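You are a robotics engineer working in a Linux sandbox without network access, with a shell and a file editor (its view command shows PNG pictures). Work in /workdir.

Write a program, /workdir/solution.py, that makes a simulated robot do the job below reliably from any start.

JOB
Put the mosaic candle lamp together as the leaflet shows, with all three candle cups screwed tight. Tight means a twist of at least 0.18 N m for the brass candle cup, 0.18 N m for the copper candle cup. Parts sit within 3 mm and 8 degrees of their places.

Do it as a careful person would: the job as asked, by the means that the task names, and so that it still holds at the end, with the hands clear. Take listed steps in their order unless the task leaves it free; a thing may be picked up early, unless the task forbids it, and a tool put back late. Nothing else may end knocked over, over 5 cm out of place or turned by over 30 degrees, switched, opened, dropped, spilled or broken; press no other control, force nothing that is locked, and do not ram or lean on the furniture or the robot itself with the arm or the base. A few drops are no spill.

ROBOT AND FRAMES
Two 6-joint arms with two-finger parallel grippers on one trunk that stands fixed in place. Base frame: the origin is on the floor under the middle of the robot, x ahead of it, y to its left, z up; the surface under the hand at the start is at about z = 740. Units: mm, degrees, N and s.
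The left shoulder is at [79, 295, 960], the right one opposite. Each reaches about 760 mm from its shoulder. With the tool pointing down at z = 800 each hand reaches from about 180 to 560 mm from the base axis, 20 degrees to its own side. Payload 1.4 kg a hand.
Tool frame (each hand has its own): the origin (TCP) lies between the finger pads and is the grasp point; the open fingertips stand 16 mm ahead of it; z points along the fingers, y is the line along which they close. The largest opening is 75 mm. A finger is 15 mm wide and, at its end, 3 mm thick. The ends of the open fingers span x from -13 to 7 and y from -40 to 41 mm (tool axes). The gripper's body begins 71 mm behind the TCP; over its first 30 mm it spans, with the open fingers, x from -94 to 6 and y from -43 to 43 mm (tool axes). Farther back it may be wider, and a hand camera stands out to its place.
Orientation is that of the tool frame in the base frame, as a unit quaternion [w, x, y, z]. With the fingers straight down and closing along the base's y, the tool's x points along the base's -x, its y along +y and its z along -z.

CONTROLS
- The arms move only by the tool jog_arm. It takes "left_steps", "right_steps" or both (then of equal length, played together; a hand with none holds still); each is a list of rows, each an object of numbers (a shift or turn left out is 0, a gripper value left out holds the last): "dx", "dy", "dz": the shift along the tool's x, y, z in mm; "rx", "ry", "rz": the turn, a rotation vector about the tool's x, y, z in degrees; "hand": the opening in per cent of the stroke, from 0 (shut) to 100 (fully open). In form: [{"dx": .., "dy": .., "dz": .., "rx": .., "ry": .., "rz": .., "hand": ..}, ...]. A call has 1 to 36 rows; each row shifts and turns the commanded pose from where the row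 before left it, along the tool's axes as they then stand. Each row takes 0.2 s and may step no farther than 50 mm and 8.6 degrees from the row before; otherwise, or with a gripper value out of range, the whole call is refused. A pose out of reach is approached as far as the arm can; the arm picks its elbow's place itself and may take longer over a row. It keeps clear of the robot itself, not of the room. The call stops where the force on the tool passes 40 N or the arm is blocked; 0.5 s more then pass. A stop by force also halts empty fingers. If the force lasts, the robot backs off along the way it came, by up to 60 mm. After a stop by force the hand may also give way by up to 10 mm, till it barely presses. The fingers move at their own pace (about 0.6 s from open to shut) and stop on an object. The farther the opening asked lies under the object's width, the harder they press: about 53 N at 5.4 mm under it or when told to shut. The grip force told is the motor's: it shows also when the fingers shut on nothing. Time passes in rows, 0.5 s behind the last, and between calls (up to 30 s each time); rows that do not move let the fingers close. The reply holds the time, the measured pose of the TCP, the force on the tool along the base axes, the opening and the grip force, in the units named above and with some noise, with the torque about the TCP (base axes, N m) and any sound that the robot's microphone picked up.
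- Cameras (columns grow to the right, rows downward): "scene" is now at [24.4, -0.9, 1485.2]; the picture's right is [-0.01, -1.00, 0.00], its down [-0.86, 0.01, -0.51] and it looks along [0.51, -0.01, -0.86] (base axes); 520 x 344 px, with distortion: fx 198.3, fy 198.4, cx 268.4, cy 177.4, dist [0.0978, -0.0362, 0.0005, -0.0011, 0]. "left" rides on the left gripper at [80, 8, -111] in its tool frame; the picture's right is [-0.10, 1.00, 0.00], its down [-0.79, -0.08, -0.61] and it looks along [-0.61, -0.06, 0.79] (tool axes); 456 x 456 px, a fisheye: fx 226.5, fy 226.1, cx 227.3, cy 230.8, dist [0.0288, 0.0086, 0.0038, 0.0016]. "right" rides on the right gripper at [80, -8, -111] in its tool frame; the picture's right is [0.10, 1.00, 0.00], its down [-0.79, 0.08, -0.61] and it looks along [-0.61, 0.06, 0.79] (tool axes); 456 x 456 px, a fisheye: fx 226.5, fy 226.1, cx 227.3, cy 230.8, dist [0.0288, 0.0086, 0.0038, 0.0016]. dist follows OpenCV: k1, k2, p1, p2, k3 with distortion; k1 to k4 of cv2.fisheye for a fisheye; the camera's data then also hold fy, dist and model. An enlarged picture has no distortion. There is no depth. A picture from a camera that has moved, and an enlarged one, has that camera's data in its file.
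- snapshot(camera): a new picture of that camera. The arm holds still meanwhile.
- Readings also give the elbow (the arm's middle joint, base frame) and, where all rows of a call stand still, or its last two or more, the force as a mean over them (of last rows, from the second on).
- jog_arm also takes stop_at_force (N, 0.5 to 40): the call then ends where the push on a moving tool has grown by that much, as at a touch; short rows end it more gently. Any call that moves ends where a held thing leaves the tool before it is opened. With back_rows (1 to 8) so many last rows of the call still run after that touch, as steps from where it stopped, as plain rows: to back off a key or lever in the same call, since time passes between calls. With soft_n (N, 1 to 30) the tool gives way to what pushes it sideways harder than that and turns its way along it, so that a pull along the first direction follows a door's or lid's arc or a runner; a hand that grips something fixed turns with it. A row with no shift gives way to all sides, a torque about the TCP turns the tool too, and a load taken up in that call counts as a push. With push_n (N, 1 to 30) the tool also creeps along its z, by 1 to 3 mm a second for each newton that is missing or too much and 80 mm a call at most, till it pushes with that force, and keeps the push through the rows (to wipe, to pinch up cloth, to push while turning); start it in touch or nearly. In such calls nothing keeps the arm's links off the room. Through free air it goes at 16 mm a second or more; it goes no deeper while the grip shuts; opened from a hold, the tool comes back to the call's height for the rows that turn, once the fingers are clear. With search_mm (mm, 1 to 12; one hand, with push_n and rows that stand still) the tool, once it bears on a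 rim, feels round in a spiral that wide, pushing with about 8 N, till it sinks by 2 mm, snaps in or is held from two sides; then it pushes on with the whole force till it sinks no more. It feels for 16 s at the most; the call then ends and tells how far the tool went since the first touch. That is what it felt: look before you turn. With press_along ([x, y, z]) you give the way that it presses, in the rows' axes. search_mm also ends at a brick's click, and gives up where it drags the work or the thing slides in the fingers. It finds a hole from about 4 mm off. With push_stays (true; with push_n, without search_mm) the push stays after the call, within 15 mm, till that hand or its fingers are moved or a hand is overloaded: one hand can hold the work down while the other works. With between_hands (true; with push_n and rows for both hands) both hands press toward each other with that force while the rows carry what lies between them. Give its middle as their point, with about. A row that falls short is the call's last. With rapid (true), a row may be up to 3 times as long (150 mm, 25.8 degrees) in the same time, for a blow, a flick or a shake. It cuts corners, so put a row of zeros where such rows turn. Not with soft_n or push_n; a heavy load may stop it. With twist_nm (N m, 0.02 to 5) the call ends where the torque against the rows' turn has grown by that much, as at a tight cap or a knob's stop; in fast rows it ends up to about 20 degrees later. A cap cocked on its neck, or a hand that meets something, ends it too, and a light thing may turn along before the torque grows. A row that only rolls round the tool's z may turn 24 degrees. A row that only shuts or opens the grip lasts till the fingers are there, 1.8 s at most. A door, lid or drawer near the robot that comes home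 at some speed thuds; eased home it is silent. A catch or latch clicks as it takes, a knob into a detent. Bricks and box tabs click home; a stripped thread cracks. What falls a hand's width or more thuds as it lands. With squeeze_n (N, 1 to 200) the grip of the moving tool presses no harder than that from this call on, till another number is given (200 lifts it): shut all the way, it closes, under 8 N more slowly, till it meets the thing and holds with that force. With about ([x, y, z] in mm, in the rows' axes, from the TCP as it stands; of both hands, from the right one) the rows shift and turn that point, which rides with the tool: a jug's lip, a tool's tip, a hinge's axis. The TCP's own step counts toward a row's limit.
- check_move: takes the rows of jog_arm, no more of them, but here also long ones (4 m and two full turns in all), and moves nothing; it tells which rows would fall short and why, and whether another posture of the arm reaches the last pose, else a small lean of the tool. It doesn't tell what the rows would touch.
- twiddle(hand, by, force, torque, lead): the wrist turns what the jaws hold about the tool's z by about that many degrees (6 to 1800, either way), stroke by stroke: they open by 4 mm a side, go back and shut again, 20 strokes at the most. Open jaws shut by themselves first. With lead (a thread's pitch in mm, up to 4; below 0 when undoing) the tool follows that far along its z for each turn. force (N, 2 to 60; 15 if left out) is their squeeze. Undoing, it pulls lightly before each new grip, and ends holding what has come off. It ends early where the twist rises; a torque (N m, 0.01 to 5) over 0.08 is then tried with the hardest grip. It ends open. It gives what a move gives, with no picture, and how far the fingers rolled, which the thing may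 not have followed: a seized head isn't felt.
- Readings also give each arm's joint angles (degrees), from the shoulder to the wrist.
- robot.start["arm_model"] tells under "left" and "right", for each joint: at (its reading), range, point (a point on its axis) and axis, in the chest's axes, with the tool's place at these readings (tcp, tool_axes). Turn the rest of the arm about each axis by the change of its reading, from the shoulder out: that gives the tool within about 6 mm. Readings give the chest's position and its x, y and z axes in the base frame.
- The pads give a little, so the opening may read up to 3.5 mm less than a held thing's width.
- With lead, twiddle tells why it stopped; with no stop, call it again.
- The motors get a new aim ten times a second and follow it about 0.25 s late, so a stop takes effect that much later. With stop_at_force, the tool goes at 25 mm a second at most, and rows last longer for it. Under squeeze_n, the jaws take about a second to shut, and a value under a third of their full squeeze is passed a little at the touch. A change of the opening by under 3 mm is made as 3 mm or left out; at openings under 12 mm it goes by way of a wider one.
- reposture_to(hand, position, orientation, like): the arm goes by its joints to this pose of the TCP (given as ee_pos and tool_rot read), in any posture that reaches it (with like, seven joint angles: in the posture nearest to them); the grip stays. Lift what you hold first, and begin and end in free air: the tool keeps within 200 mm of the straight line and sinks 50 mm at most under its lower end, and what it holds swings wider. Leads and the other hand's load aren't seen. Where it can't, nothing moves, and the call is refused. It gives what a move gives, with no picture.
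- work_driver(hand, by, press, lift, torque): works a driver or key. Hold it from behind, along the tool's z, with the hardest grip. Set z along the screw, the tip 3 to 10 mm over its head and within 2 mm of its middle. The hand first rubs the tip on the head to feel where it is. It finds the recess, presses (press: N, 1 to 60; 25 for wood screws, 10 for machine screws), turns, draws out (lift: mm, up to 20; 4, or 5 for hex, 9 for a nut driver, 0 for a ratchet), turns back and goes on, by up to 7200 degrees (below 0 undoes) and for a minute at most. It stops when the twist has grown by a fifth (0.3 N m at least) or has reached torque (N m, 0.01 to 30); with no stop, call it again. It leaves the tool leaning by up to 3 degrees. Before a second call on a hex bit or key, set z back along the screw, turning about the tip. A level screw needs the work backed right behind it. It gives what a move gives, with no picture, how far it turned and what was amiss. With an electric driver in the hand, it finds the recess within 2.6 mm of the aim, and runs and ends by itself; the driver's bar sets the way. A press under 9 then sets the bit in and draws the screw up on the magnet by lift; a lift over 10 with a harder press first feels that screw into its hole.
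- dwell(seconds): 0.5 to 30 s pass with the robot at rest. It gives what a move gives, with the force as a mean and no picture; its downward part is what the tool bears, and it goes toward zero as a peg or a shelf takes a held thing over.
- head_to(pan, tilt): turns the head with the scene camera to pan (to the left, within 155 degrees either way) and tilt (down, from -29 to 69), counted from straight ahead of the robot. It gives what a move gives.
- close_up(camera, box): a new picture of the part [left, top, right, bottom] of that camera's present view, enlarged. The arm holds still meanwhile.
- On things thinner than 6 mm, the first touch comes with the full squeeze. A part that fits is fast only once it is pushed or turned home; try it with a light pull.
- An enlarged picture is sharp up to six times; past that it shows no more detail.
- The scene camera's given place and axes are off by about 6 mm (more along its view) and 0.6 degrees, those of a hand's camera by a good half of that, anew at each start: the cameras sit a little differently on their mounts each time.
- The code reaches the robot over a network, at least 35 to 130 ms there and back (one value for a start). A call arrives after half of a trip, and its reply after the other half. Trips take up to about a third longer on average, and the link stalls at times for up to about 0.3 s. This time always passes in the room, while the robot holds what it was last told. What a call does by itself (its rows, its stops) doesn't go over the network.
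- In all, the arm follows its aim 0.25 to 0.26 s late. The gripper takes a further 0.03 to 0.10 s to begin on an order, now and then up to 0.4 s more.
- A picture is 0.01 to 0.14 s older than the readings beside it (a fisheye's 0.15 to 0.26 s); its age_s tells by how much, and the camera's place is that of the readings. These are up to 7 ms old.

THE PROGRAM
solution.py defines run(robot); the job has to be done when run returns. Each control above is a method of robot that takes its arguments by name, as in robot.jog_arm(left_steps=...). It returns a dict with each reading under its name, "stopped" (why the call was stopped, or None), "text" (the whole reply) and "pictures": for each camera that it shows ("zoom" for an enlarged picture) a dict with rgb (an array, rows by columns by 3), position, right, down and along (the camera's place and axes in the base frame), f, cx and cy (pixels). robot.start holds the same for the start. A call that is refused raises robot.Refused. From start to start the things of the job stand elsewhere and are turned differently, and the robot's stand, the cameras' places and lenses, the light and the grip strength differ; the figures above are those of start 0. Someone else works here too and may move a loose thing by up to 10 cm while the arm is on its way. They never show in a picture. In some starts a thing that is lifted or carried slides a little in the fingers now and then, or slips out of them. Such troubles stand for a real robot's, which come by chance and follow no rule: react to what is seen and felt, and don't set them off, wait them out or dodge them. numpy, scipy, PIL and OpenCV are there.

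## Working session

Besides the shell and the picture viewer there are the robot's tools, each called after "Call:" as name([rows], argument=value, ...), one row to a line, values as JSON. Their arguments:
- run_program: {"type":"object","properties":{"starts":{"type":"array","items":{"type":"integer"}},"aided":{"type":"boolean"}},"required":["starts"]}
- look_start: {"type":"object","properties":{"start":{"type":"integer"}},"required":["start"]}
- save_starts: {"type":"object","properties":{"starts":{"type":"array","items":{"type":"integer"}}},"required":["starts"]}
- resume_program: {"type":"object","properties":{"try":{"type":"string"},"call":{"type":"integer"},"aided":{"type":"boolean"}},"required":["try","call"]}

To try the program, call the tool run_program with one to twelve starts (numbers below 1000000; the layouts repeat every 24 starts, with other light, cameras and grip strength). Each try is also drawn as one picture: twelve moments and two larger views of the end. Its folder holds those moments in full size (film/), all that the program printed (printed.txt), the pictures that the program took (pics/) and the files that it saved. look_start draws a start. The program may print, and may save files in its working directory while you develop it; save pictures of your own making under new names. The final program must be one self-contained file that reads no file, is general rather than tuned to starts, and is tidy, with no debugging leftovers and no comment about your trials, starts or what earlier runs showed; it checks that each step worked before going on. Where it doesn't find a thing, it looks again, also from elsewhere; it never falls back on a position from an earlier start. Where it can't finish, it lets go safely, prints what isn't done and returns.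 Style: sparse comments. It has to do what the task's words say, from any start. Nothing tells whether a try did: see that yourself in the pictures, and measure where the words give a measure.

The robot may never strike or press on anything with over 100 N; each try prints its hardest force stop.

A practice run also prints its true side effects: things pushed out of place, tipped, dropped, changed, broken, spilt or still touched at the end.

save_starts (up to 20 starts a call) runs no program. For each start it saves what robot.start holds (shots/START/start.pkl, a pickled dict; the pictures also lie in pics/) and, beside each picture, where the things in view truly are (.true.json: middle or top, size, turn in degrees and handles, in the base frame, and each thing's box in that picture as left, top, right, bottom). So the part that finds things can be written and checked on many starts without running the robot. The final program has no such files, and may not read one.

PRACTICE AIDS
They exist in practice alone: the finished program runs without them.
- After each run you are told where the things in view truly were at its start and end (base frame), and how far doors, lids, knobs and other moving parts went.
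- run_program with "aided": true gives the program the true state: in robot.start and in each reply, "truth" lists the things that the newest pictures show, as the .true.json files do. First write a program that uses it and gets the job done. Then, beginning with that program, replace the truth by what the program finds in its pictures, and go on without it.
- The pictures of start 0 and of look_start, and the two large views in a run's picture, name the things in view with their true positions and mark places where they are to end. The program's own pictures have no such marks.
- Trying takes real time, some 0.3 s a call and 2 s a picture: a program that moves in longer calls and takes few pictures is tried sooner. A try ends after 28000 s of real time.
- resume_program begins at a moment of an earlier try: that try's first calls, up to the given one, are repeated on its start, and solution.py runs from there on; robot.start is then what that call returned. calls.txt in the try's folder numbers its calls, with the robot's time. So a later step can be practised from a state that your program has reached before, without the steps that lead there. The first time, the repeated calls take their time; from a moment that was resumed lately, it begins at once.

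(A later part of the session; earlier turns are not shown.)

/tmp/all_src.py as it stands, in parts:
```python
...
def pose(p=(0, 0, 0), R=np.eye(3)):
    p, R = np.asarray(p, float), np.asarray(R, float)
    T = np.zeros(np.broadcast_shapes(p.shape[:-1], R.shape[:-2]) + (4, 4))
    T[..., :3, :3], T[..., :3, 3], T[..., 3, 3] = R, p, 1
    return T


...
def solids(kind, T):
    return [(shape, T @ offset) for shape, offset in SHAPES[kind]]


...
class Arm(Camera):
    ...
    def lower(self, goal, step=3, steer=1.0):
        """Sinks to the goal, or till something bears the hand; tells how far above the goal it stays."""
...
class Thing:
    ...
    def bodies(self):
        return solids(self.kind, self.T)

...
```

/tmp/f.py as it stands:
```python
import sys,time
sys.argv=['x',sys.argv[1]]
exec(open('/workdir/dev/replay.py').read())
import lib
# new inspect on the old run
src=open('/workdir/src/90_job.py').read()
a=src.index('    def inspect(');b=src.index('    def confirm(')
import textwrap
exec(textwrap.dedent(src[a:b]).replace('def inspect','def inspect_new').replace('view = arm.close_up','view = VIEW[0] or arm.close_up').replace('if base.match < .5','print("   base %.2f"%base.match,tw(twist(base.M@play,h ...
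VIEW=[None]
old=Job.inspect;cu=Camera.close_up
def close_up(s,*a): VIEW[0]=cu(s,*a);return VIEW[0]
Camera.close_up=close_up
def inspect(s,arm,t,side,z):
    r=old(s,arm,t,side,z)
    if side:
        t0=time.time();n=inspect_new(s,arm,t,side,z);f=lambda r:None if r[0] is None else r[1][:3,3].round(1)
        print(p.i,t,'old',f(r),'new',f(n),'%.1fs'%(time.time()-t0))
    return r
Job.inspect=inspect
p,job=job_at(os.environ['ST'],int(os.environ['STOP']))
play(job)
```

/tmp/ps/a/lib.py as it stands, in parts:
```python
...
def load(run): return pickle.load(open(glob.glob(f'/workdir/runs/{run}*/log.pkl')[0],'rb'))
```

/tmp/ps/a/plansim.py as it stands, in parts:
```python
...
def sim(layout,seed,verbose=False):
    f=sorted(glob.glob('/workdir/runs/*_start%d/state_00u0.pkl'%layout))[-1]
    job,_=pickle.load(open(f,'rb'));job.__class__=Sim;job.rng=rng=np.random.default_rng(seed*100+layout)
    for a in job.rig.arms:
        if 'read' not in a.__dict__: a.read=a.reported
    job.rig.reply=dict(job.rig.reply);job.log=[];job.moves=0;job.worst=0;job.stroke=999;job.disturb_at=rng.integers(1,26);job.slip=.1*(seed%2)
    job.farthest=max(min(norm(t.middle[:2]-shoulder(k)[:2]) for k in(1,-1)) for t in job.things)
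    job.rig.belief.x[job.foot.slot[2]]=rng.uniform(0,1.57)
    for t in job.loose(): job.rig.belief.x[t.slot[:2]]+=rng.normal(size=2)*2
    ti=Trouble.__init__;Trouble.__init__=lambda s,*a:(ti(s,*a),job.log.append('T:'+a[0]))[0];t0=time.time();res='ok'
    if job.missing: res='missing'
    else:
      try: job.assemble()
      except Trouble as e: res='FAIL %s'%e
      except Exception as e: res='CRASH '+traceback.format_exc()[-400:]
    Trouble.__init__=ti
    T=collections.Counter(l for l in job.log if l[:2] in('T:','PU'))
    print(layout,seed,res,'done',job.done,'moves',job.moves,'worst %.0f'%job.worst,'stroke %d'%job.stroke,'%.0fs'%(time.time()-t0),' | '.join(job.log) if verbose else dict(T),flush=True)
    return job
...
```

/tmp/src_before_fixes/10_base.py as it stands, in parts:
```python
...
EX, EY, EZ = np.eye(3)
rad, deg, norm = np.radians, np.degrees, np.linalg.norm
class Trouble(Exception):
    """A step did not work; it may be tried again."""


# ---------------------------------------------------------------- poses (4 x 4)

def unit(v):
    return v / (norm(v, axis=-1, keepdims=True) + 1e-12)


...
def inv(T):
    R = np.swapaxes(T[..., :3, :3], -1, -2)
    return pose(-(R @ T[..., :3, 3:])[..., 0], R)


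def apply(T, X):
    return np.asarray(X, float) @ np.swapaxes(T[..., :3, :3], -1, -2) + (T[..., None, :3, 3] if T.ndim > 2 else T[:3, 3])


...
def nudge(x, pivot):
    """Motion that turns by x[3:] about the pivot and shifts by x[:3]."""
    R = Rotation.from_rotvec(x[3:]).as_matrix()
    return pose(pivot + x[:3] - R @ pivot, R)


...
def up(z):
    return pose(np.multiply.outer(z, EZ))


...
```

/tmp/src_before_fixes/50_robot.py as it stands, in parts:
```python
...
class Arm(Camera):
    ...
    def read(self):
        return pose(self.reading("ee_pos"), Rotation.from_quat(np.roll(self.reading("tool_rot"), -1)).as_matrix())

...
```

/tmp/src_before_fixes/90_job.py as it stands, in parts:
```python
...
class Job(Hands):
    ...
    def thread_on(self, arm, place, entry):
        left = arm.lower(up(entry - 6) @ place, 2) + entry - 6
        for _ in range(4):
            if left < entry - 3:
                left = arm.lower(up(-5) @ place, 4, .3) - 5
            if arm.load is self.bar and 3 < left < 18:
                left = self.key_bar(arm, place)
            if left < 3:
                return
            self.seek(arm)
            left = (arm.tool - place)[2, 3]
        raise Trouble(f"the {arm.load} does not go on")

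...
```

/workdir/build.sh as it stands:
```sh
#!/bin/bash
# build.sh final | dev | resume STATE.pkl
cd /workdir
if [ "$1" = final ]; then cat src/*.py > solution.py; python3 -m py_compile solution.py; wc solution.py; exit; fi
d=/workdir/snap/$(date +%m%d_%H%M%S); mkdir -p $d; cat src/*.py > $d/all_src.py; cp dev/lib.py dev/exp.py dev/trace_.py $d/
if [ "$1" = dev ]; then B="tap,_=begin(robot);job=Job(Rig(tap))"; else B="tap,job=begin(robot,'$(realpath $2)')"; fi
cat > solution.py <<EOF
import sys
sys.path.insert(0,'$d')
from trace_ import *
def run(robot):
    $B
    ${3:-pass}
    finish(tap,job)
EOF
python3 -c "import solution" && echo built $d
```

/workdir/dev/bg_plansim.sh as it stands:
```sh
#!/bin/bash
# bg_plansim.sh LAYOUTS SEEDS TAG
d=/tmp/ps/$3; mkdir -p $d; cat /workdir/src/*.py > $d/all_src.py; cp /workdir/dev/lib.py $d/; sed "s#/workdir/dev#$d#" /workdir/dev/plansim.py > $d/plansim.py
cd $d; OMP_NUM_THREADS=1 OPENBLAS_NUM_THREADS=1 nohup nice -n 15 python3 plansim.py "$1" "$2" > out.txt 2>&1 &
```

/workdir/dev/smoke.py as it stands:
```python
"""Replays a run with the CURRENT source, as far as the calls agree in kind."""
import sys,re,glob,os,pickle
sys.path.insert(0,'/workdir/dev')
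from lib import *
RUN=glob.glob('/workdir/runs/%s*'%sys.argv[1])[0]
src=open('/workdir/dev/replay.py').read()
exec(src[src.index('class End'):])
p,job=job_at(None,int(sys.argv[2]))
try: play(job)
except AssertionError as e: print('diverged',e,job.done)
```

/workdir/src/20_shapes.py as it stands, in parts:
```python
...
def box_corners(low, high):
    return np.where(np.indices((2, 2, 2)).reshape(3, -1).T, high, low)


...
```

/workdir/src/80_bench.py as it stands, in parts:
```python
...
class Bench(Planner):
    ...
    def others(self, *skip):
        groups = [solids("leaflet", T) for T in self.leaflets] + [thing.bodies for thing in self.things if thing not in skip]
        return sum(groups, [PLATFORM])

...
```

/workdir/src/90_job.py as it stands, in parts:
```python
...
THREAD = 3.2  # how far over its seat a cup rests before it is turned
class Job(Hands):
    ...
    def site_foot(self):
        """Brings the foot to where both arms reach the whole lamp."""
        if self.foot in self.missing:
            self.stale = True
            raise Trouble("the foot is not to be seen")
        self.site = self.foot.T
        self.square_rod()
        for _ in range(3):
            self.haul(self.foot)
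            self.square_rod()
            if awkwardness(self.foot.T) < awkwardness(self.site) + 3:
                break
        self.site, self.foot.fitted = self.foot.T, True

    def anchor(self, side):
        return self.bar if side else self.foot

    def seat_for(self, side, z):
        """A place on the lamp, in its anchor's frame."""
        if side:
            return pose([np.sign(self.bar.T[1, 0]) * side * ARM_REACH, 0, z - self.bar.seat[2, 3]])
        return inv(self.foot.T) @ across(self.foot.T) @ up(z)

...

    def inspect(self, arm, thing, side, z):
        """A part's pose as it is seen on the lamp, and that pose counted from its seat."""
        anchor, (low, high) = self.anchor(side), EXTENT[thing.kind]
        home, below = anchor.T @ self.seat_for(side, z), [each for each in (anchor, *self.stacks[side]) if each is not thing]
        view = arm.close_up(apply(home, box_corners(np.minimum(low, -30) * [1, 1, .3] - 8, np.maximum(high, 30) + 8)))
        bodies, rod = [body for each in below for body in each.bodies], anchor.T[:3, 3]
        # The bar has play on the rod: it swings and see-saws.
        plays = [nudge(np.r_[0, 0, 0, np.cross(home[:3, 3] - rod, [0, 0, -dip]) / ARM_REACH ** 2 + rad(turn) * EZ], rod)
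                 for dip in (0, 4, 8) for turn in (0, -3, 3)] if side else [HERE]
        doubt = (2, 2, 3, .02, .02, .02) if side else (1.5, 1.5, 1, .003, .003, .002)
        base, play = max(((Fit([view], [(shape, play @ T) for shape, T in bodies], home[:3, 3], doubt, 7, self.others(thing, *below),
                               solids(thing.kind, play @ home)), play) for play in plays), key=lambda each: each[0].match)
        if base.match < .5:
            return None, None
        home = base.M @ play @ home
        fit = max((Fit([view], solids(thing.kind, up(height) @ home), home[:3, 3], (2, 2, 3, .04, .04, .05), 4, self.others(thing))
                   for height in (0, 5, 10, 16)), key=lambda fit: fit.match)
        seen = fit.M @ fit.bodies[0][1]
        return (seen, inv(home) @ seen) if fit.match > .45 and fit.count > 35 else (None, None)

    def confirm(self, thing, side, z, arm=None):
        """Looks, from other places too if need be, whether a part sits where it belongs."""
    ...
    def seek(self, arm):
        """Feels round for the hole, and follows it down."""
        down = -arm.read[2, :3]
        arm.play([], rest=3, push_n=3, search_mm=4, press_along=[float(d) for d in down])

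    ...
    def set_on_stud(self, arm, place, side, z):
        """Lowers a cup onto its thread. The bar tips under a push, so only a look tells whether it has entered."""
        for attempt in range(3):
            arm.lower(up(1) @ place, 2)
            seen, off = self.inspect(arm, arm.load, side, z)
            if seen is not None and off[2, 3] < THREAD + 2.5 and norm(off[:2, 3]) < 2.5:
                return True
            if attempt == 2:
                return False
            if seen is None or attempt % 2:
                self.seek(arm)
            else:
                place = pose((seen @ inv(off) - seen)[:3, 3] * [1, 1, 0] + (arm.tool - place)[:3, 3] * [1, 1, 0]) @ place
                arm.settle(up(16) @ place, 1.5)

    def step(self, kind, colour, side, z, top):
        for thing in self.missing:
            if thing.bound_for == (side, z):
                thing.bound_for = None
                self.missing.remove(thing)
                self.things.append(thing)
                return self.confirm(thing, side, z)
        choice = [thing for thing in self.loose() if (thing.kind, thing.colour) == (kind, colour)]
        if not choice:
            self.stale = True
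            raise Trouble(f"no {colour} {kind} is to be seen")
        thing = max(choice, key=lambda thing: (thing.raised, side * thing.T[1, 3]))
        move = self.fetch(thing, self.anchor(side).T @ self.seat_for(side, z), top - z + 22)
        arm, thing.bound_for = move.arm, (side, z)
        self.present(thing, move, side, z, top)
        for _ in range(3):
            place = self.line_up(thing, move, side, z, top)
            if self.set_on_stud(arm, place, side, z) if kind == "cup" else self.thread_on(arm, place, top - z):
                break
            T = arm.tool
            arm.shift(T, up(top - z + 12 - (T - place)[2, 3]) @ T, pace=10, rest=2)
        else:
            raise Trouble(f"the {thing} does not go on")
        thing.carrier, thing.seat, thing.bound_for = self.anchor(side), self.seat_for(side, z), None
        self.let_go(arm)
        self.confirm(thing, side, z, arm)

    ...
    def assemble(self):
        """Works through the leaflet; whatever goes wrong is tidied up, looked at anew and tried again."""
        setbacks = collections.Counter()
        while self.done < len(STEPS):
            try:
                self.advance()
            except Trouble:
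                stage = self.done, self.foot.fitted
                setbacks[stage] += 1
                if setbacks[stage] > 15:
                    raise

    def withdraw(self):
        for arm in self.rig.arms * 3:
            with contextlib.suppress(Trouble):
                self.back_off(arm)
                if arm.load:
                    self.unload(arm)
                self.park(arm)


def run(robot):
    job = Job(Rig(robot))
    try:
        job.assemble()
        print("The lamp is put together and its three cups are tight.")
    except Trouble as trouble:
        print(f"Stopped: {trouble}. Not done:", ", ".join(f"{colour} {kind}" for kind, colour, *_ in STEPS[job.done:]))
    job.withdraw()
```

View /tmp/m.png

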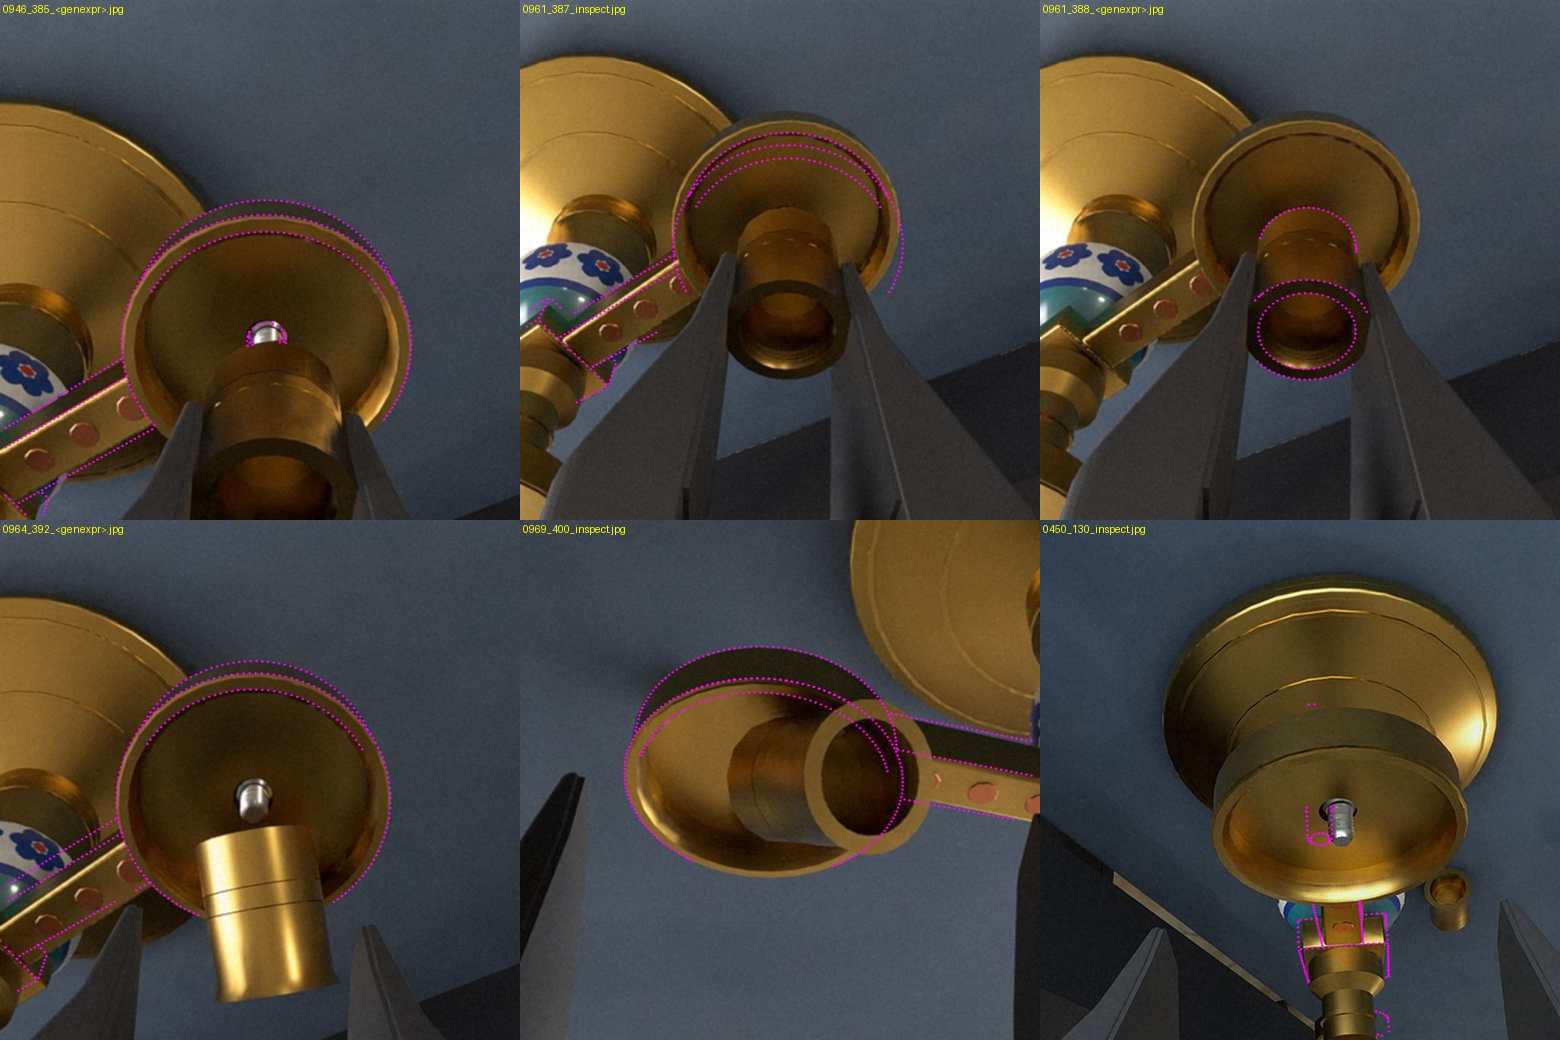

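```bash
cd /workdir && ST=07 STOP=963 python3 /tmp/f2.py 029_start34 | tail -22
```

```text
   base 0.84 [ 0.79  0.01 -0.72 -0.47 -0.08 -3.27] 904 brass cup old [-0.8  0.8  0.3] new [-0.9  0.8  0.3] 1.4s
   base 0.85 [ 0.37 -0.57  0.01 -0.11  0.04 -2.73] 916 brass cup old [-0.7  0.7  0.2] new [-0.8  0.7  0.3] 1.5s
   m0.43 301 8 [276.9  46.8 840. ] [-0.44  1.72 -3.54  0.88  0.48  0.25]
   m0.95 134 1 [283.4 -48.3 860. ] [-0.02  1.65  2.    0.11 -1.05  0.  ]
   m0.94 134 1 [283.5 -48.3 860.1] [ 0.16  1.62 -2.86  0.12 -1.04  0.  ]
   m0.93 135 1 [283.6 -48.4 860.3] [ 0.32  1.56 -7.7   0.09 -1.01  0.  ]
   m0.37 148 1 [284.4 -49.3 873.3] [ 1.02 -0.08 -0.71 -2.69 -0.17  0.  ]
   m0.43 301 8 [276.9  46.8 840. ] [-0.44  1.72 -3.54  0.88  0.48  0.25]
   m0.26 302 8 [278.7  45.1 841.7] [ 1.57  0.14 -1.02  0.44  0.11  0.42]
   m0.44 311 8 [278.2  43.6 844.3] [-0.67 -1.37  2.15  0.09 -0.24 -0.57]
   m0.65 306 8 [281.9  46.4 842.3] [ 3.6   0.91 -3.24  2.12  0.48 -0.34]
   m0.52 297 8 [283.3  46.3 835.4] [ 6.58  1.27 -7.98  0.79  0.7   0.56]
   m0.70 319 8 [276.   46.  843.6] [-1.32  0.47 -2.87  2.64  0.65  0.21]
   m0.70 310 8 [277.8  46.3 844.1] [3.51 1.48 0.92 0.67 0.22 2.11]
   m0.57 301 8 [285.   46.8 842.9] [ 7.42  1.63 -0.77  1.05 -0.68  0.29]
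   m0.71 317 8 [276.1  46.1 843.8] [-1.41  1.07  0.94  0.48  0.46  0.14]
   base 0.71 [ 3.57  0.57 -7.15  5.31  0.73  3.12]    m0.42 128 1 [286.1 -47.8 854.3] [-0.92  1.6   3.42  1.17  0.25  0.06]
   m0.44 139 1 [287.8 -48.4 856.3] [0.74 0.96 0.46 0.27 0.4  0.05]
   m0.52 166 1 [284.7 -48.6 863.6] [-2.47  0.77  2.74  0.24  1.16  0.23]
   m0.54 172 1 [287.3 -49.7 869.3] [ 0.35 -1.25  2.49 -3.19 -0.03  0.08]
961 brass cup old [ 1.6 -0.1  2. ] new [ 1.3 -0.2 18.4] 1.3s
end 963 End()
```

```bash
cd /workdir && cat > dev/ed.py <<'EOF'
def sub(f,a,b):
    import glob
    f=glob.glob('/workdir/src/%s*'%f)[0];s=open(f).read();assert s.count(a)==1,(f,a,s.count(a));open(f,'w').write(s.replace(a,b))
def between_(f,a,b,new):
    import glob
    f=glob.glob('/workdir/src/%s*'%f)[0];s=open(f).read();i=s.index(a);j=s.index(b,i);open(f,'w').write(s[:i]+new+s[j:])
EOF
python3 - <<'EOF'
import sys;sys.path.insert(0,'/workdir/dev')
from ed import *
between_('90','    def inspect(','    def confirm(','''    def inspect(self, arm, thing, side, z):
        """A part's pose as it is seen on the lamp, and that pose counted from its seat."""
        anchor, (low, high) = self.anchor(side), EXTENT[thing.kind]
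        home, below = anchor.T @ self.seat_for(side, z), [each for each in (anchor, *self.stacks[side]) if each is not thing]
        view = arm.close_up(apply(home, box_corners(np.minimum(low, -30) * [1, 1, .3] - 8, np.maximum(high, 30) + 8)))
        plays, doubt, rod = [HERE], (1.5, 1.5, 1, .003, .003, .002), anchor.T[:3, 3]
        if side:
            # The bar has play on the rod: it swings and see-saws.
            hinge, doubt = unit(np.cross(EZ, home[:3, 3] - rod)), (2, 2, 3, .02, .02, .02)
            plays = [nudge(np.r_[0, 0, 0, rad(dip * hinge + turn * EZ)], rod) for dip in (0, 2.5, 5) for turn in (0, -3, 3)]
        bases = [Fit([view], [(shape, play @ T) for each in below for shape, T in each.bodies], home[:3, 3], doubt, 7,
                     self.others(thing, *below), solids(thing.kind, play @ home)) for play in plays]
        best = np.argmax([base.match for base in bases])
        home = bases[best].M @ plays[best] @ home
        fit = max((Fit([view], solids(thing.kind, T), home[:3, 3], (2, 2, 3, .04, .04, .05), 4, self.others(thing))
                   for T in (thing.T, *up(np.array([0, 5, 10, 16])) @ home)), key=lambda fit: fit.match)
        seen = fit.M @ fit.bodies[0][1]
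        return (seen, inv(home) @ seen) if min(bases[best].match, fit.match) > .5 and fit.count > 35 else (None, None)

''')
between_('90','        for attempt in range(3):\n            arm.lower(up(1)','    def step(','''        arm.lower(up(1) @ place, 2)
        for attempt in range(2):
            if attempt:
                self.seek(arm)
            seen, off = self.inspect(arm, arm.load, side, z)
            if seen is not None and off[2, 3] < THREAD + 2.5 and norm(off[:2, 3]) < 2.5:
                return True
        return False

''')
sub('90','''        for _ in range(3):
            place = self.line_up''','''        for _ in range(4):
            place = self.line_up''')
sub('90','''            except Trouble:
                stage''','''            except MISHAPS:
                stage''')
sub('90','contextlib.suppress(Trouble)','contextlib.suppress(*MISHAPS)')
sub('90','except Trouble as trouble:','except MISHAPS as trouble:')
sub('10','''may be tried again."""
''','''may be tried again."""


MISHAPS = Trouble, ValueError, IndexError, cv2.error
''')
EOF
sed -i 's/a=src.index/exec(open("\/workdir\/src\/10_base.py").read().split("# -----")[0].split("import Rotation")[1].replace("class Trouble","class T_"));a=src.index/; s/.replace(.if base.match < .5.,.*$/.replace("    home = bases","    print(\\"   base %.2f\\"%bases[best].match,end=\\" \\")\\n    home = bases"))/' /tmp/f.py; ST=07 STOP=978 python3 /tmp/f.py 029_start34 | tail -7; ST=04 STOP=560 python3 /tmp/f.py 028_start13; ST=07 STOP=830 python3 /tmp/f.py 028_start0
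```

```text
   base 0.85 916 brass cup old [-0.7  0.7  0.2] new [-0.7  0.7  0.2] 1.3s
   base 0.71 961 brass cup old [ 1.6 -0.1  2. ] new [2.3 3.5 9. ] 1.2s
   base 0.81 966 brass cup old None new None 1.1s
   base 0.68 969 brass cup old None new None 1.5s
   base 0.70 972 brass cup old None new None 1.4s
   base 0.70 975 brass cup old None new None 1.1s
end 978 End()
   base 0.54 450 brass pan old [-1.6 -4.1 -0.2] new [-0.1  0.6  1.4] 0.9s
   base 0.63 454 brass pan old [-0.3 -1.7 -1.1] new [-0.3  2.1  2.9] 1.2s
   base 0.67 494 brass pan old [-1.4 -0.3  2.4] new [-1.3 -0.3  2.3] 1.0s
end 560 End()
   base 0.85 802 brass cup old [-1.3  0.1  7.6] new [-1.2  0.1  7.7] 1.4s
   base 0.84 815 brass cup old [-1.1  3.8  8.5] new [-1.2  4.   9.3] 1.5s
   base 0.79 817 brass cup old [ 0.7 -0.2  2.1] new [ 1.4 -0.4  1.6] 1.3s
   base 0.82 821 brass cup old [-0.4  0.8  3.7] new [-0.4  0.8  3.6] 1.4s
   base 0.87 824 brass cup old [-0.3  0.5  3.5] new [-0.3  0.5  3.5] 1.6s
end 830 End()
```

```bash
cd /workdir && python3 - <<'EOF'
s=open('dev/plansim.py').read()
s=s.replace("""    f=sorted(glob.glob('/workdir/runs/*_start%d/state_00u0.pkl'%layout))[-1]
    job,_=pickle.load(open(f,'rb'));""","""    f=sorted(f for f in glob.glob('/workdir/runs/*_start*/state_00u0.pkl') if int(f.split('_start')[1].split('/')[0])%24==layout)[-1]
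    job,_=pickle.load(open(f,'rb'))
    if 'leaflets' not in job.__dict__: job.leaflets=[T@pose([s.low[0],s.low[1]+210,0]) for s,T in job.walls]
    """)
open('dev/plansim.py','w').write(s)
EOF
python3 dev/plansim.py "[18]" "[0]" v; python3 dev/smoke.py 029_start18 60; ./build.sh final; dev/bg_plansim.sh "range(20)" "[0,2,4,1]" b
```

```text
18 0 ok done 16 moves 24 worst 27 stroke 228 67s foot@380,-8~:r 64/66>94/66@290,0 w8 4 | bell@528,-84!:r 129/-21>-54/-21 w43 11 | ball@400,462!:l 120/-19>55/-19 w50 10 | bar@537,299!:l -108/0>-64/0 w32 13 | column@543,56!:l -49/30>-74/30 w28 11 | pan@273,342!:l 59/0>-114/0 w59 9 | cup@639,28:l -7/53>25/53@468,205 w34 25 | pan@677,100:l 20/50>-40/50@340,-240 w59 23 | pan@338,-241!:r 40/0>135/0 w59 10 | pan@323,226!:l -99/15>-44/15 w59 10 | cup@390,-193:r -43/-31>130/56@280,200 w27 25 | cup@285,201!:l -50/0>-144/0 w28 11 | screw 232 | cup@265,-280:r 44/2>-81/2@257,-323 w27 27 | cup@242,-336:r -81/-33>70/55@400,-180 w27 19 | cup@397,-181!:r -30/0>135/0 w28 11 | screw 228 | cup@454,230:l -61/44>90/-43@280,200 w27 20 | cup@277,199!:l -10/0>-164/0 w28 12 | screw 232 | candle@486,135!:l -59/15>-14/15 w18 10 | candle@518,-231!:r 19/15>55/15 w18 10 | candle@414,107!:l -90/15>-54/15 w18 11 | shade@615,-89!:r 19/42>95/42 w60 11 | shade@461,-421!:r -59/15>35/15 w60 10 | T:moved red shade>[ 651. -279.] | shade@650,-278!:r 9/42>35/42 w60 11
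end 60 End()
  2125  13369 103620 solution.py
```

Call:
run_program(starts=[20,21,22,23,42,58])

```text
start 20: the program ran to its end; ended at 1113 s after 797 calls; force stops 2, the hardest at 47 N; side effects: none; picture: runs/030_start20/film.png
truly, at the start (base frame, mm): lamp foot middle [733.0, -63.0, 826.0], turned -25.0 degrees; brass bell middle [507.0, 45.0, 753.0], turned 39.0 degrees; painted ball middle [415.0, 74.0, 762.0], turned 93.0 degrees; arm bar middle [471.0, 244.0, 752.0], turned 106.0 degrees; brass column middle [565.0, 332.0, 762.0], turned -87.0 degrees; drip pan middle [233.0, 188.0, 746.0], turned -59.0 degrees; short candle middle [325.0, -17.0, 761.0], turned 22.0 degrees; blue mosaic shade middle [538.0, -112.0, 780.0], turned 2.0 degrees; drip pan middle [397.0, 444.0, 746.0], turned 63.0 degrees; short candle middle [368.0, -252.0, 761.0], turned 118.0 degrees; blue mosaic shade middle [467.0, -226.0, 780.0], turned 65.0 degrees; drip pan middle [563.0, 457.0, 746.0], turned 60.0 degrees; short candle middle [605.0, 2.0, 761.0], turned 71.0 degrees; red mosaic shade middle [308.0, -179.0, 780.0], turned 130.0 degrees; brass candle cup middle [597.0, -217.0, 754.0], turned 50.0 degrees; brass candle cup middle [370.0, 17.0, 754.0], turned -3.0 degrees
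truly, at the end (base frame, mm): lamp foot middle [411.0, 209.0, 846.0], turned 16.0 degrees; brass bell middle [399.0, 219.0, 808.0], turned 20.0 degrees; painted ball middle [410.0, 210.0, 840.0], turned 106.0 degrees; arm bar middle [419.0, 201.0, 872.0], turned 97.0 degrees; brass column middle [565.0, 332.0, 762.0], turned -87.0 degrees; drip pan middle [233.0, 188.0, 746.0], turned -59.0 degrees; short candle middle [335.0, -338.0, 761.0], turned 73.0 degrees; blue mosaic shade middle [437.0, -359.0, 780.0], turned 52.0 degrees; drip pan middle [397.0, 444.0, 746.0], turned 63.0 degrees; short candle middle [368.0, -252.0, 761.0], turned 118.0 degrees; blue mosaic shade middle [467.0, -226.0, 780.0], turned 65.0 degrees; drip pan middle [563.0, 457.0, 746.0], turned 60.0 degrees; short candle middle [278.0, -279.0, 761.0], turned 32.0 degrees; red mosaic shade middle [297.0, -437.0, 780.0], turned 100.0 degrees; brass candle cup middle [597.0, -217.0, 754.0], turned 50.0 degrees; brass candle cup middle [363.0, 251.0, 757.0], turned 64.0 degrees
Stopped: the brass bar is not where it was. Not done: brass bar, brass column, brass pan, brass pan, brass pan, brass cup, brass cup, copper cup, white candle, white candle, white candle, blue shade, blue shade, red shade

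start 21: the program ran to its end; ended at 2025 s after 1405 calls; force stops 0; side effects: none; picture: runs/030_start21/film.png
truly, at the start (base frame, mm): lamp foot middle [634.0, 32.0, 826.0], turned 122.0 degrees; brass bell middle [436.0, 169.0, 753.0], turned 15.0 degrees; painted ball middle [415.0, 437.0, 762.0], turned 42.0 degrees; arm bar middle [635.0, 283.0, 752.0], turned -99.0 degrees; brass column middle [347.0, 6.0, 762.0], turned -9.0 degrees; drip pan middle [257.0, 240.0, 746.0], turned 145.0 degrees; short candle middle [498.0, 8.0, 761.0], turned -167.0 degrees; blue mosaic shade middle [343.0, -136.0, 780.0], turned 110.0 degrees; drip pan middle [448.0, 291.0, 746.0], turned -168.0 degrees; short candle middle [500.0, 148.0, 761.0], turned 23.0 degrees; blue mosaic shade middle [510.0, -156.0, 780.0], turned -146.0 degrees; drip pan middle [304.0, 347.0, 746.0], turned -55.0 degrees; short candle middle [431.0, 26.0, 761.0], turned -143.0 degrees; red mosaic shade middle [598.0, -290.0, 780.0], turned 168.0 degrees; brass candle cup middle [427.0, -123.0, 754.0], turned -46.0 degrees; brass candle cup middle [378.0, -384.0, 754.0], turned 53.0 degrees
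truly, at the end (base frame, mm): lamp foot middle [290.0, 57.0, 826.0], turned 167.0 degrees; brass bell middle [290.0, 56.0, 785.0], turned -161.0 degrees; painted ball middle [291.0, 57.0, 820.0], turned -11.0 degrees; arm bar middle [290.0, 57.0, 854.0], turned -104.0 degrees; brass column middle [290.0, 58.0, 876.0], turned 177.0 degrees; drip pan middle [266.0, -35.0, 860.0], turned 54.0 degrees; short candle middle [266.0, -34.0, 895.0], turned 97.0 degrees; blue mosaic shade middle [315.0, 150.0, 898.0], turned -170.0 degrees; drip pan middle [290.0, 57.0, 905.0], turned -173.0 degrees; short candle middle [290.0, 57.0, 940.0], turned -60.0 degrees; blue mosaic shade middle [267.0, -35.0, 898.0], turned -130.0 degrees; drip pan middle [314.0, 150.0, 860.0], turned 46.0 degrees; short candle middle [314.0, 149.0, 895.0], turned 100.0 degrees; red mosaic shade middle [292.0, 58.0, 943.0], turned -107.0 degrees; brass candle cup middle [267.0, -35.0, 875.0], turned -78.0 degrees
The lamp is put together and its three cups are tight.

start 22: the program ran to its end; ended at 1870 s after 1272 calls; force stops 0; side effects: none; picture: runs/030_start22/film.png
truly, at the start (base frame, mm): lamp foot middle [332.0, 139.0, 826.0], turned -75.0 degrees; brass bell middle [363.0, -115.0, 753.0], turned 0.0 degrees; painted ball middle [438.0, 302.0, 762.0], turned -85.0 degrees; arm bar middle [655.0, 281.0, 752.0], turned -95.0 degrees; brass column middle [577.0, -20.0, 762.0], turned -100.0 degrees; drip pan middle [559.0, 259.0, 746.0], turned 93.0 degrees; short candle middle [506.0, -44.0, 761.0], turned -113.0 degrees; blue mosaic shade middle [479.0, -443.0, 780.0], turned -43.0 degrees; drip pan middle [320.0, 320.0, 746.0], turned 136.0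 degrees; short candle middle [504.0, 42.0, 761.0], turned -47.0 degrees; blue mosaic shade middle [659.0, -187.0, 780.0], turned 28.0 degrees; drip pan middle [477.0, 414.0, 746.0], turned -131.0 degrees; short candle middle [365.0, -37.0, 761.0], turned -6.0 degrees; red mosaic shade middle [483.0, -304.0, 780.0], turned -27.0 degrees; brass candle cup middle [463.0, -217.0, 754.0], turned -96.0 degrees; brass candle cup middle [578.0, -224.0, 754.0], turned -145.0 degrees
truly, at the end (base frame, mm): lamp foot middle [268.0, 4.0, 826.0], turned -89.0 degrees; brass bell middle [268.0, 5.0, 785.0], turned 19.0 degrees; painted ball middle [268.0, 5.0, 820.0], turned -136.0 degrees; arm bar middle [268.0, 4.0, 854.0], turned -90.0 degrees; brass column middle [268.0, 4.0, 876.0], turned -40.0 degrees; drip pan middle [269.0, -90.0, 860.0], turned 63.0 degrees; short candle middle [269.0, -90.0, 895.0], turned -113.0 degrees; blue mosaic shade middle [269.0, -89.0, 898.0], turned 58.0 degrees; drip pan middle [268.0, 4.0, 905.0], turned 127.0 degrees; short candle middle [268.0, 99.0, 895.0], turned -86.0 degrees; blue mosaic shade middle [268.0, 99.0, 898.0], turned 69.0 degrees; drip pan middle [268.0, 99.0, 860.0], turned -1.0 degrees; short candle middle [268.0, 4.0, 940.0], turned -45.0 degrees; red mosaic shade middle [269.0, 5.0, 943.0], turned 25.0 degrees
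The lamp is put together and its three cups are tight.

start 23: the program ran to its end; ended at 1192 s after 829 calls; force stops 0; side effects: none; picture: runs/030_start23/film.png
truly, at the start (base frame, mm): lamp foot middle [487.0, -252.0, 826.0], turned -130.0 degrees; brass bell middle [278.0, -206.0, 753.0], turned -159.0 degrees; painted ball middle [384.0, -119.0, 762.0], turned 148.0 degrees; arm bar middle [677.0, 10.0, 752.0], turned -43.0 degrees; brass column middle [642.0, -333.0, 762.0], turned 131.0 degrees; short candle middle [436.0, -708.0, 761.0], turned 21.0 degrees; blue mosaic shade middle [498.0, -488.0, 780.0], turned -29.0 degrees; drip pan middle [603.0, -170.0, 746.0], turned -120.0 degrees; short candle middle [189.0, -209.0, 761.0], turned 93.0 degrees; blue mosaic shade middle [334.0, -533.0, 780.0], turned 77.0 degrees; drip pan middle [451.0, 36.0, 746.0], turned -13.0 degrees; short candle middle [354.0, -447.0, 761.0], turned -168.0 degrees; red mosaic shade middle [331.0, -374.0, 780.0], turned 76.0 degrees; brass candle cup middle [174.0, -469.0, 754.0], turned 147.0 degrees; brass candle cup middle [247.0, -287.0, 754.0], turned -88.0 degrees; copper candle cup middle [186.0, -563.0, 754.0], turned -103.0 degrees
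truly, at the end (base frame, mm): lamp foot middle [287.0, 1.0, 826.0], turned 147.0 degrees; brass bell middle [287.0, 1.0, 785.0], turned 9.0 degrees; painted ball middle [286.0, 1.0, 820.0], turned -165.0 degrees; arm bar middle [287.0, 1.0, 854.0], turned -120.0 degrees; brass column middle [288.0, 1.0, 876.0], turned 161.0 degrees; drip pan middle [724.0, 81.0, 746.0], turned -77.0 degrees; short candle middle [436.0, -708.0, 761.0], turned 21.0 degrees; blue mosaic shade middle [498.0, -488.0, 780.0], turned -29.0 degrees; drip pan middle [603.0, -170.0, 746.0], turned -120.0 degrees; short candle middle [189.0, -209.0, 761.0], turned 93.0 degrees; blue mosaic shade middle [334.0, -533.0, 780.0], turned 77.0 degrees; drip pan middle [451.0, 36.0, 746.0], turned -13.0 degrees; short candle middle [354.0, -447.0, 761.0], turned -168.0 degrees; red mosaic shade middle [331.0, -374.0, 780.0], turned 76.0 degrees; brass candle cup middle [174.0, -469.0, 754.0], turned 147.0 degrees; brass candle cup middle [247.0, -287.0, 754.0], turned -88.0 degrees
Stopped: no way to move the brass pan. Not done: brass pan, brass pan, brass pan, brass cup, brass cup, copper cup, white candle, white candle, white candle, blue shade, blue shade, red shade

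start 42: the program ran to its end; ended at 676 s after 498 calls; force stops 0; side effects: none; picture: runs/030_start42/film.png
truly, at the start (base frame, mm): lamp foot middle [382.0, -8.0, 826.0], turned -101.0 degrees; brass bell middle [529.0, -83.0, 753.0], turned -80.0 degrees; painted ball middle [405.0, 461.0, 762.0], turned -101.0 degrees; arm bar middle [542.0, 297.0, 752.0], turned -109.0 degrees; brass column middle [547.0, 55.0, 762.0], turned -174.0 degrees; drip pan middle [274.0, 342.0, 746.0], turned -91.0 degrees; short candle middle [416.0, 107.0, 761.0], turned -147.0 degrees; blue mosaic shade middle [616.0, -90.0, 780.0], turned -58.0 degrees; drip pan middle [326.0, 225.0, 746.0], turned 169.0 degrees; short candle middle [485.0, 130.0, 761.0], turned 17.0 degrees; blue mosaic shade middle [464.0, -419.0, 780.0], turned 26.0 degrees; drip pan middle [678.0, 100.0, 746.0], turned -174.0 degrees; short candle middle [518.0, -229.0, 761.0], turned -88.0 degrees; red mosaic shade middle [700.0, -194.0, 780.0], turned 55.0 degrees; brass candle cup middle [264.0, -279.0, 754.0], turned -136.0 degrees; brass candle cup middle [393.0, -193.0, 754.0], turned 135.0 degrees
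truly, at the end (base frame, mm): lamp foot middle [295.0, -14.0, 826.0], turned -83.0 degrees; brass bell middle [294.0, -13.0, 785.0], turned 101.0 degrees; painted ball middle [295.0, -14.0, 820.0], turned -163.0 degrees; arm bar middle [295.0, -14.0, 854.0], turned -81.0 degrees; brass column middle [295.0, -14.0, 876.0], turned 176.0 degrees; drip pan middle [279.0, 80.0, 860.0], turned -93.0 degrees; short candle middle [416.0, 107.0, 761.0], turned -147.0 degrees; blue mosaic shade middle [616.0, -90.0, 780.0], turned -58.0 degrees; drip pan middle [326.0, 225.0, 746.0], turned 169.0 degrees; short candle middle [485.0, 130.0, 761.0], turned 17.0 degrees; blue mosaic shade middle [464.0, -419.0, 780.0], turned 26.0 degrees; drip pan middle [678.0, 100.0, 746.0], turned -174.0 degrees; short candle middle [518.0, -229.0, 761.0], turned -88.0 degrees; red mosaic shade middle [700.0, -194.0, 780.0], turned 55.0 degrees; brass candle cup middle [264.0, -279.0, 754.0], turned -136.0 degrees; brass candle cup middle [393.0, -193.0, 754.0], turned 135.0 degrees
Stopped: no way to move the brass pan. Not done: brass pan, brass pan, brass cup, brass cup, copper cup, white candle, white candle, white candle, blue shade, blue shade, red shade

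start 58: the program ran to its end; ended at 1989 s after 1344 calls; force stops 0; side effects: none; picture: runs/030_start58/film.png
truly, at the start (base frame, mm): lamp foot middle [507.0, 37.0, 826.0], turned -90.0 degrees; brass bell middle [391.0, 26.0, 753.0], turned 73.0 degrees; painted ball middle [525.0, 210.0, 762.0], turned -29.0 degrees; arm bar middle [546.0, 409.0, 752.0], turned -33.0 degrees; brass column middle [643.0, 185.0, 762.0], turned 26.0 degrees; drip pan middle [302.0, 27.0, 746.0], turned -174.0 degrees; short candle middle [382.0, -51.0, 761.0], turned 77.0 degrees; blue mosaic shade middle [577.0, -118.0, 780.0], turned 11.0 degrees; drip pan middle [667.0, 83.0, 746.0], turned -28.0 degrees; short candle middle [723.0, 10.0, 761.0], turned -120.0 degrees; blue mosaic shade middle [570.0, -225.0, 780.0], turned 83.0 degrees; drip pan middle [320.0, 319.0, 746.0], turned 151.0 degrees; short candle middle [477.0, -178.0, 761.0], turned 12.0 degrees; red mosaic shade middle [509.0, -456.0, 780.0], turned 6.0 degrees; brass candle cup middle [650.0, -213.0, 754.0], turned 122.0 degrees; brass candle cup middle [492.0, -293.0, 754.0], turned -62.0 degrees
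truly, at the end (base frame, mm): lamp foot middle [286.0, 54.0, 826.0], turned -89.0 degrees; brass bell middle [287.0, 54.0, 785.0], turned 131.0 degrees; painted ball middle [286.0, 55.0, 820.0], turned -66.0 degrees; arm bar middle [287.0, 54.0, 854.0], turned -89.0 degrees; brass column middle [287.0, 54.0, 876.0], turned -63.0 degrees; drip pan middle [287.0, 54.0, 905.0], turned -48.0 degrees; short candle middle [286.0, 55.0, 940.0], turned 110.0 degrees; blue mosaic shade middle [284.0, 151.0, 898.0], turned 81.0 degrees; drip pan middle [288.0, -40.0, 860.0], turned 151.0 degrees; short candle middle [284.0, 149.0, 895.0], turned -93.0 degrees; blue mosaic shade middle [289.0, -39.0, 898.0], turned 125.0 degrees; drip pan middle [284.0, 149.0, 860.0], turned -6.0 degrees; short candle middle [288.0, -41.0, 895.0], turned -115.0 degrees; red mosaic shade middle [287.0, 55.0, 943.0], turned 119.0 degrees; brass candle cup middle [288.0, -41.0, 875.0], turned -126.0 degrees; copper candle cup middle [286.0, 54.0, 920.0], turned -131.0 degrees
The lamp is put together and its three cups are tight.
```

View /workdir/runs/030_start20/film.png

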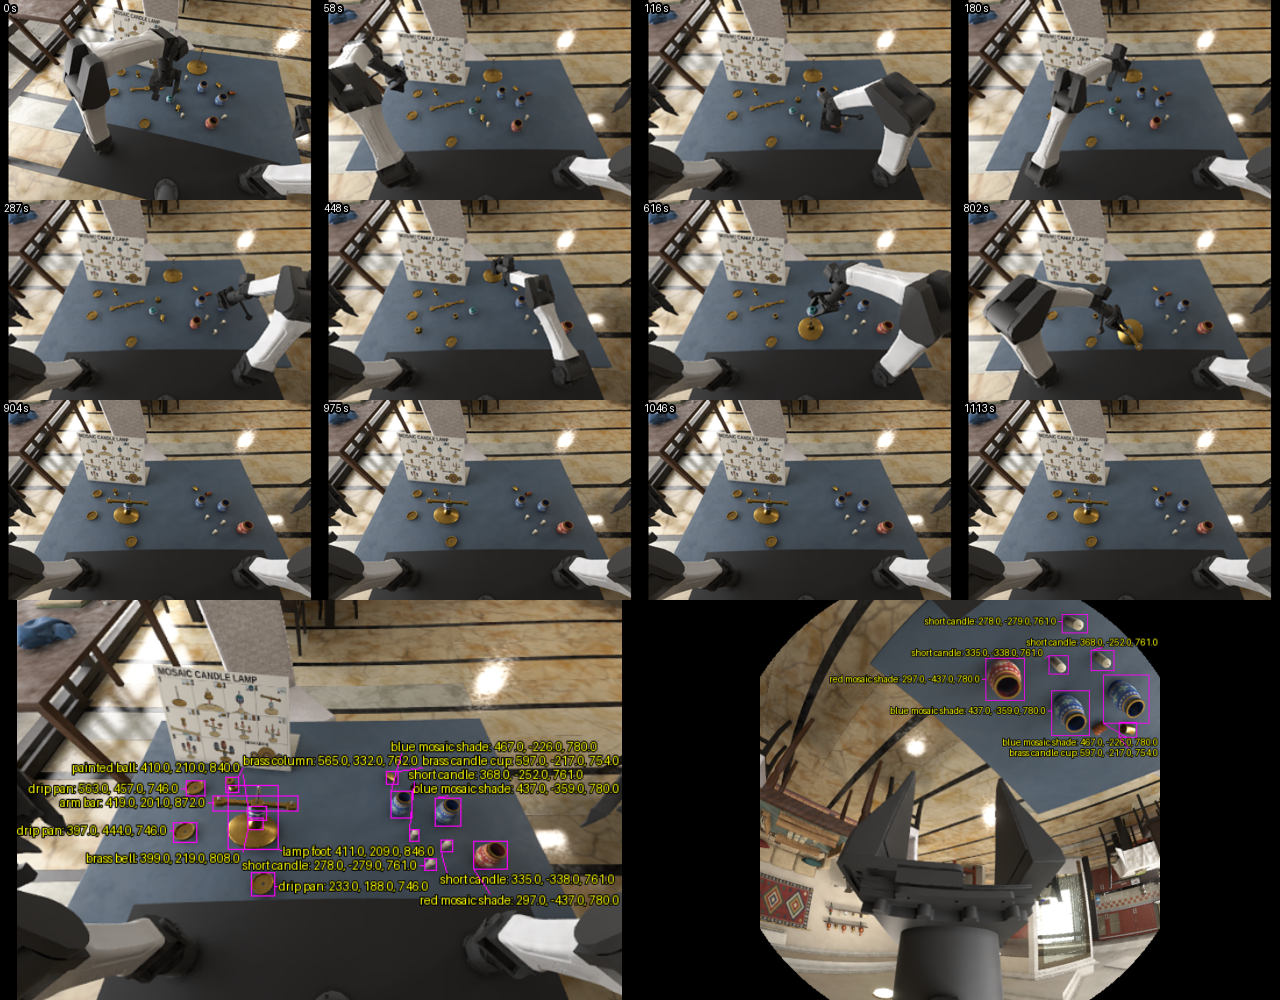

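```bash
cd /workdir; cat /tmp/ps/b/out.txt | cut -c1-260; ls runs/030_start20; grep -n -i "stop" runs/030_start20/calls.txt | head; sed -n 300,306p runs/030_start20/calls.txt | cut -c1-400
```

```text
0 0 ok done 16 moves 28 worst 35 stroke 228 86s {'T:moved white candle>[489. 216.]': 1}
1 0 ok done 16 moves 26 worst 30 stroke 228 87s {'T:moved brass cup>[ 572. -357.]': 1}
2 0 ok done 16 moves 29 worst 32 stroke 228 107s {'T:moved copper cup>[ 361. -510.]': 1}
3 0 ok done 16 moves 27 worst 33 stroke 76 56s {'T:moved white candle>[ 526. -385.]': 1}
4 0 ok done 16 moves 28 worst 33 stroke 232 62s {'T:moved copper cup>[ 615. -351.]': 1}
5 0 missing done 0 moves 0 worst 0 stroke 999 0s {}
6 0 ok done 16 moves 29 worst 33 stroke 96 92s {'T:moved brass cup>[ 274. -220.]': 1}
7 0 ok done 16 moves 28 worst 28 stroke 228 65s {'T:moved white candle>[ 551. -189.]': 1}
8 0 missing done 0 moves 0 worst 0 stroke 999 0s {}
9 0 ok done 16 moves 26 worst 22 stroke 232 58s {'T:moved brass pan>[381. 300.]': 1}
10 0 ok done 16 moves 27 worst 31 stroke 228 65s {'T:moved white candle>[695. -32.]': 1}
11 0 ok done 16 moves 24 worst 22 stroke 232 58s {}
12 0 ok done 16 moves 27 worst 29 stroke 232 81s {'T:moved brass cup>[ 483. -362.]': 1}
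13 0 ok done 16 moves 28 worst 29 stroke 228 73s {'T:moved white candle>[ 508. -100.]': 1}
14 0 ok done 16 moves 26 worst 29 stroke 228 65s {'T:moved brass bar>[590.  14.]': 1}
15 0 ok done 16 moves 26 worst 29 stroke 228 62s {'T:moved blue shade>[ 597. -301.]': 1}
16 0 ok done 16 moves 24 worst 35 stroke 232 60s {'T:moved brass cup>[521.  -4.]': 1}
17 0 ok done 16 moves 27 worst 28 stroke 232 61s {'T:moved copper cup>[ 359. -115.]': 1}
18 0 ok done 16 moves 24 worst 27 stroke 228 58s {'T:moved red shade>[ 651. -279.]': 1}
19 0 ok done 16 moves 30 worst 37 stroke 228 99s {'T:moved brass cup>[ 405. -172.]': 1}
0 2 ok done 16 moves 29 worst 37 stroke 228 84s {'T:moved brass bell>[306.  16.]': 1}
1 2 ok done 16 moves 27 worst 27 stroke 228 70s {'T:moved brass bar>[305. 257.]': 1}
2 2 ok done 16 moves 25 worst 31 stroke 232 52s {'T:moved painted ball>[313. 210.]': 1}
3 2 ok done 16 moves 25 worst 33 stroke 60 62s {'T:moved brass pan>[627. 259.]': 1}
4 2 ok done 16 moves 30 worst 33 stroke 228 97s {'T:moved brass cup>[ 355. -167.]': 1}
5 2 missing done 0 moves 0 worst 0 stroke 999 0s {}
6 2 ok done 16 moves 28 worst 33 stroke 232 94s {'T:moved brass cup>[ 342. -395.]': 1}
7 2 ok done 16 moves 28 worst 28 stroke 228 74s {'T:moved blue shade>[ 368. -147.]': 1}
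8 2 missing done 0 moves 0 worst 0 stroke 999 0s {}
9 2 ok done 16 moves 26 worst 22 stroke 228 61s {'T:moved copper cup>[464. -94.]': 1}
10 2 ok done 16 moves 27 worst 30 stroke 228 67s {'T:moved brass column>[594. 131.]': 1}
11 2 ok done 16 moves 25 worst 23 stroke 228 60s {}
12 2 ok done 16 moves 28 worst 29 stroke 228 77s {'T:moved brass bell>[333. -11.]': 1}
13 2 ok done 16 moves 27 worst 30 stroke 228 71s {'T:moved brass bar>[533. 251.]': 1}
14 2 ok done 16 moves 26 worst 29 stroke 228 65s {'T:moved brass bell>[371.  98.]': 1}
15 2 ok done 16 moves 27 worst 28 stroke 232 68s {'T:moved white candle>[ 485. -501.]': 1}
16 2 ok done 16 moves 23 worst 34 stroke 228 53s {}
17 2 ok done 16 moves 27 worst 28 stroke 228 66s {'T:moved copper cup>[ 374. -262.]': 1}
18 2 ok done 16 moves 24 worst 27 stroke 228 57s {'T:moved brass cup>[ 314. -120.]': 1}
19 2 ok done 16 moves 30 worst 32 stroke 232 85s {'T:moved blue shade>[437. -89.]': 1}
0 4 ok done 16 moves 27 worst 33 stroke 228 69s {'T:moved copper cup>[497. 307.]': 1}
1 4 ok done 16 moves 27 worst 27 stroke 228 67s {'T:moved brass pan>[488. 127.]': 1}
2 4 ok done 16 moves 27 worst 31 stroke 232 62s {'T:moved copper cup>[ 363. -371.]': 1}
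3 4 ok done 16 moves 27 worst 33 stroke 108 81s {'T:moved copper cup>[412. -84.]': 1}
4 4 ok done 16 moves 28 worst 33 stroke 228 74s {'T:moved blue shade>[334. 184.]': 1}
5 4 missing done 0 moves 0 worst 0 stroke 999 0s {}
6 4 ok done 16 moves 28 worst 34 stroke 72 77s {'T:moved white candle>[ 316. -300.]': 1}
7 4 ok done 16 moves 25 worst 28 stroke 228 60s {}
8 4 missing done 0 moves 0 worst 0 stroke 999 0s {}
9 4 ok done 16 moves 26 worst 22 stroke 228 58s {'T:moved brass bell>[500. -95.]': 1}
10 4 ok done 16 moves 27 worst 30 stroke 228 63s {'T:moved brass pan>[ 285. -312.]': 1}
11 4 ok done 16 moves 25 worst 22 stroke 228 63s {'T:moved painted ball>[368. 350.]': 1}
12 4 ok done 16 moves 27 worst 28 stroke 228 66s {'T:moved white candle>[ 505. -272.]': 1}
calls.txt
film
film.png
pics
printed.txt
solution.py
300 462.2 s jog_arm
301 463.4 s jog_arm
302 464.6 s jog_arm
303 465.8 s jog_arm
304 467.0 s jog_arm
305 468.4 s jog_arm
306 469.6 s jog_arm
```

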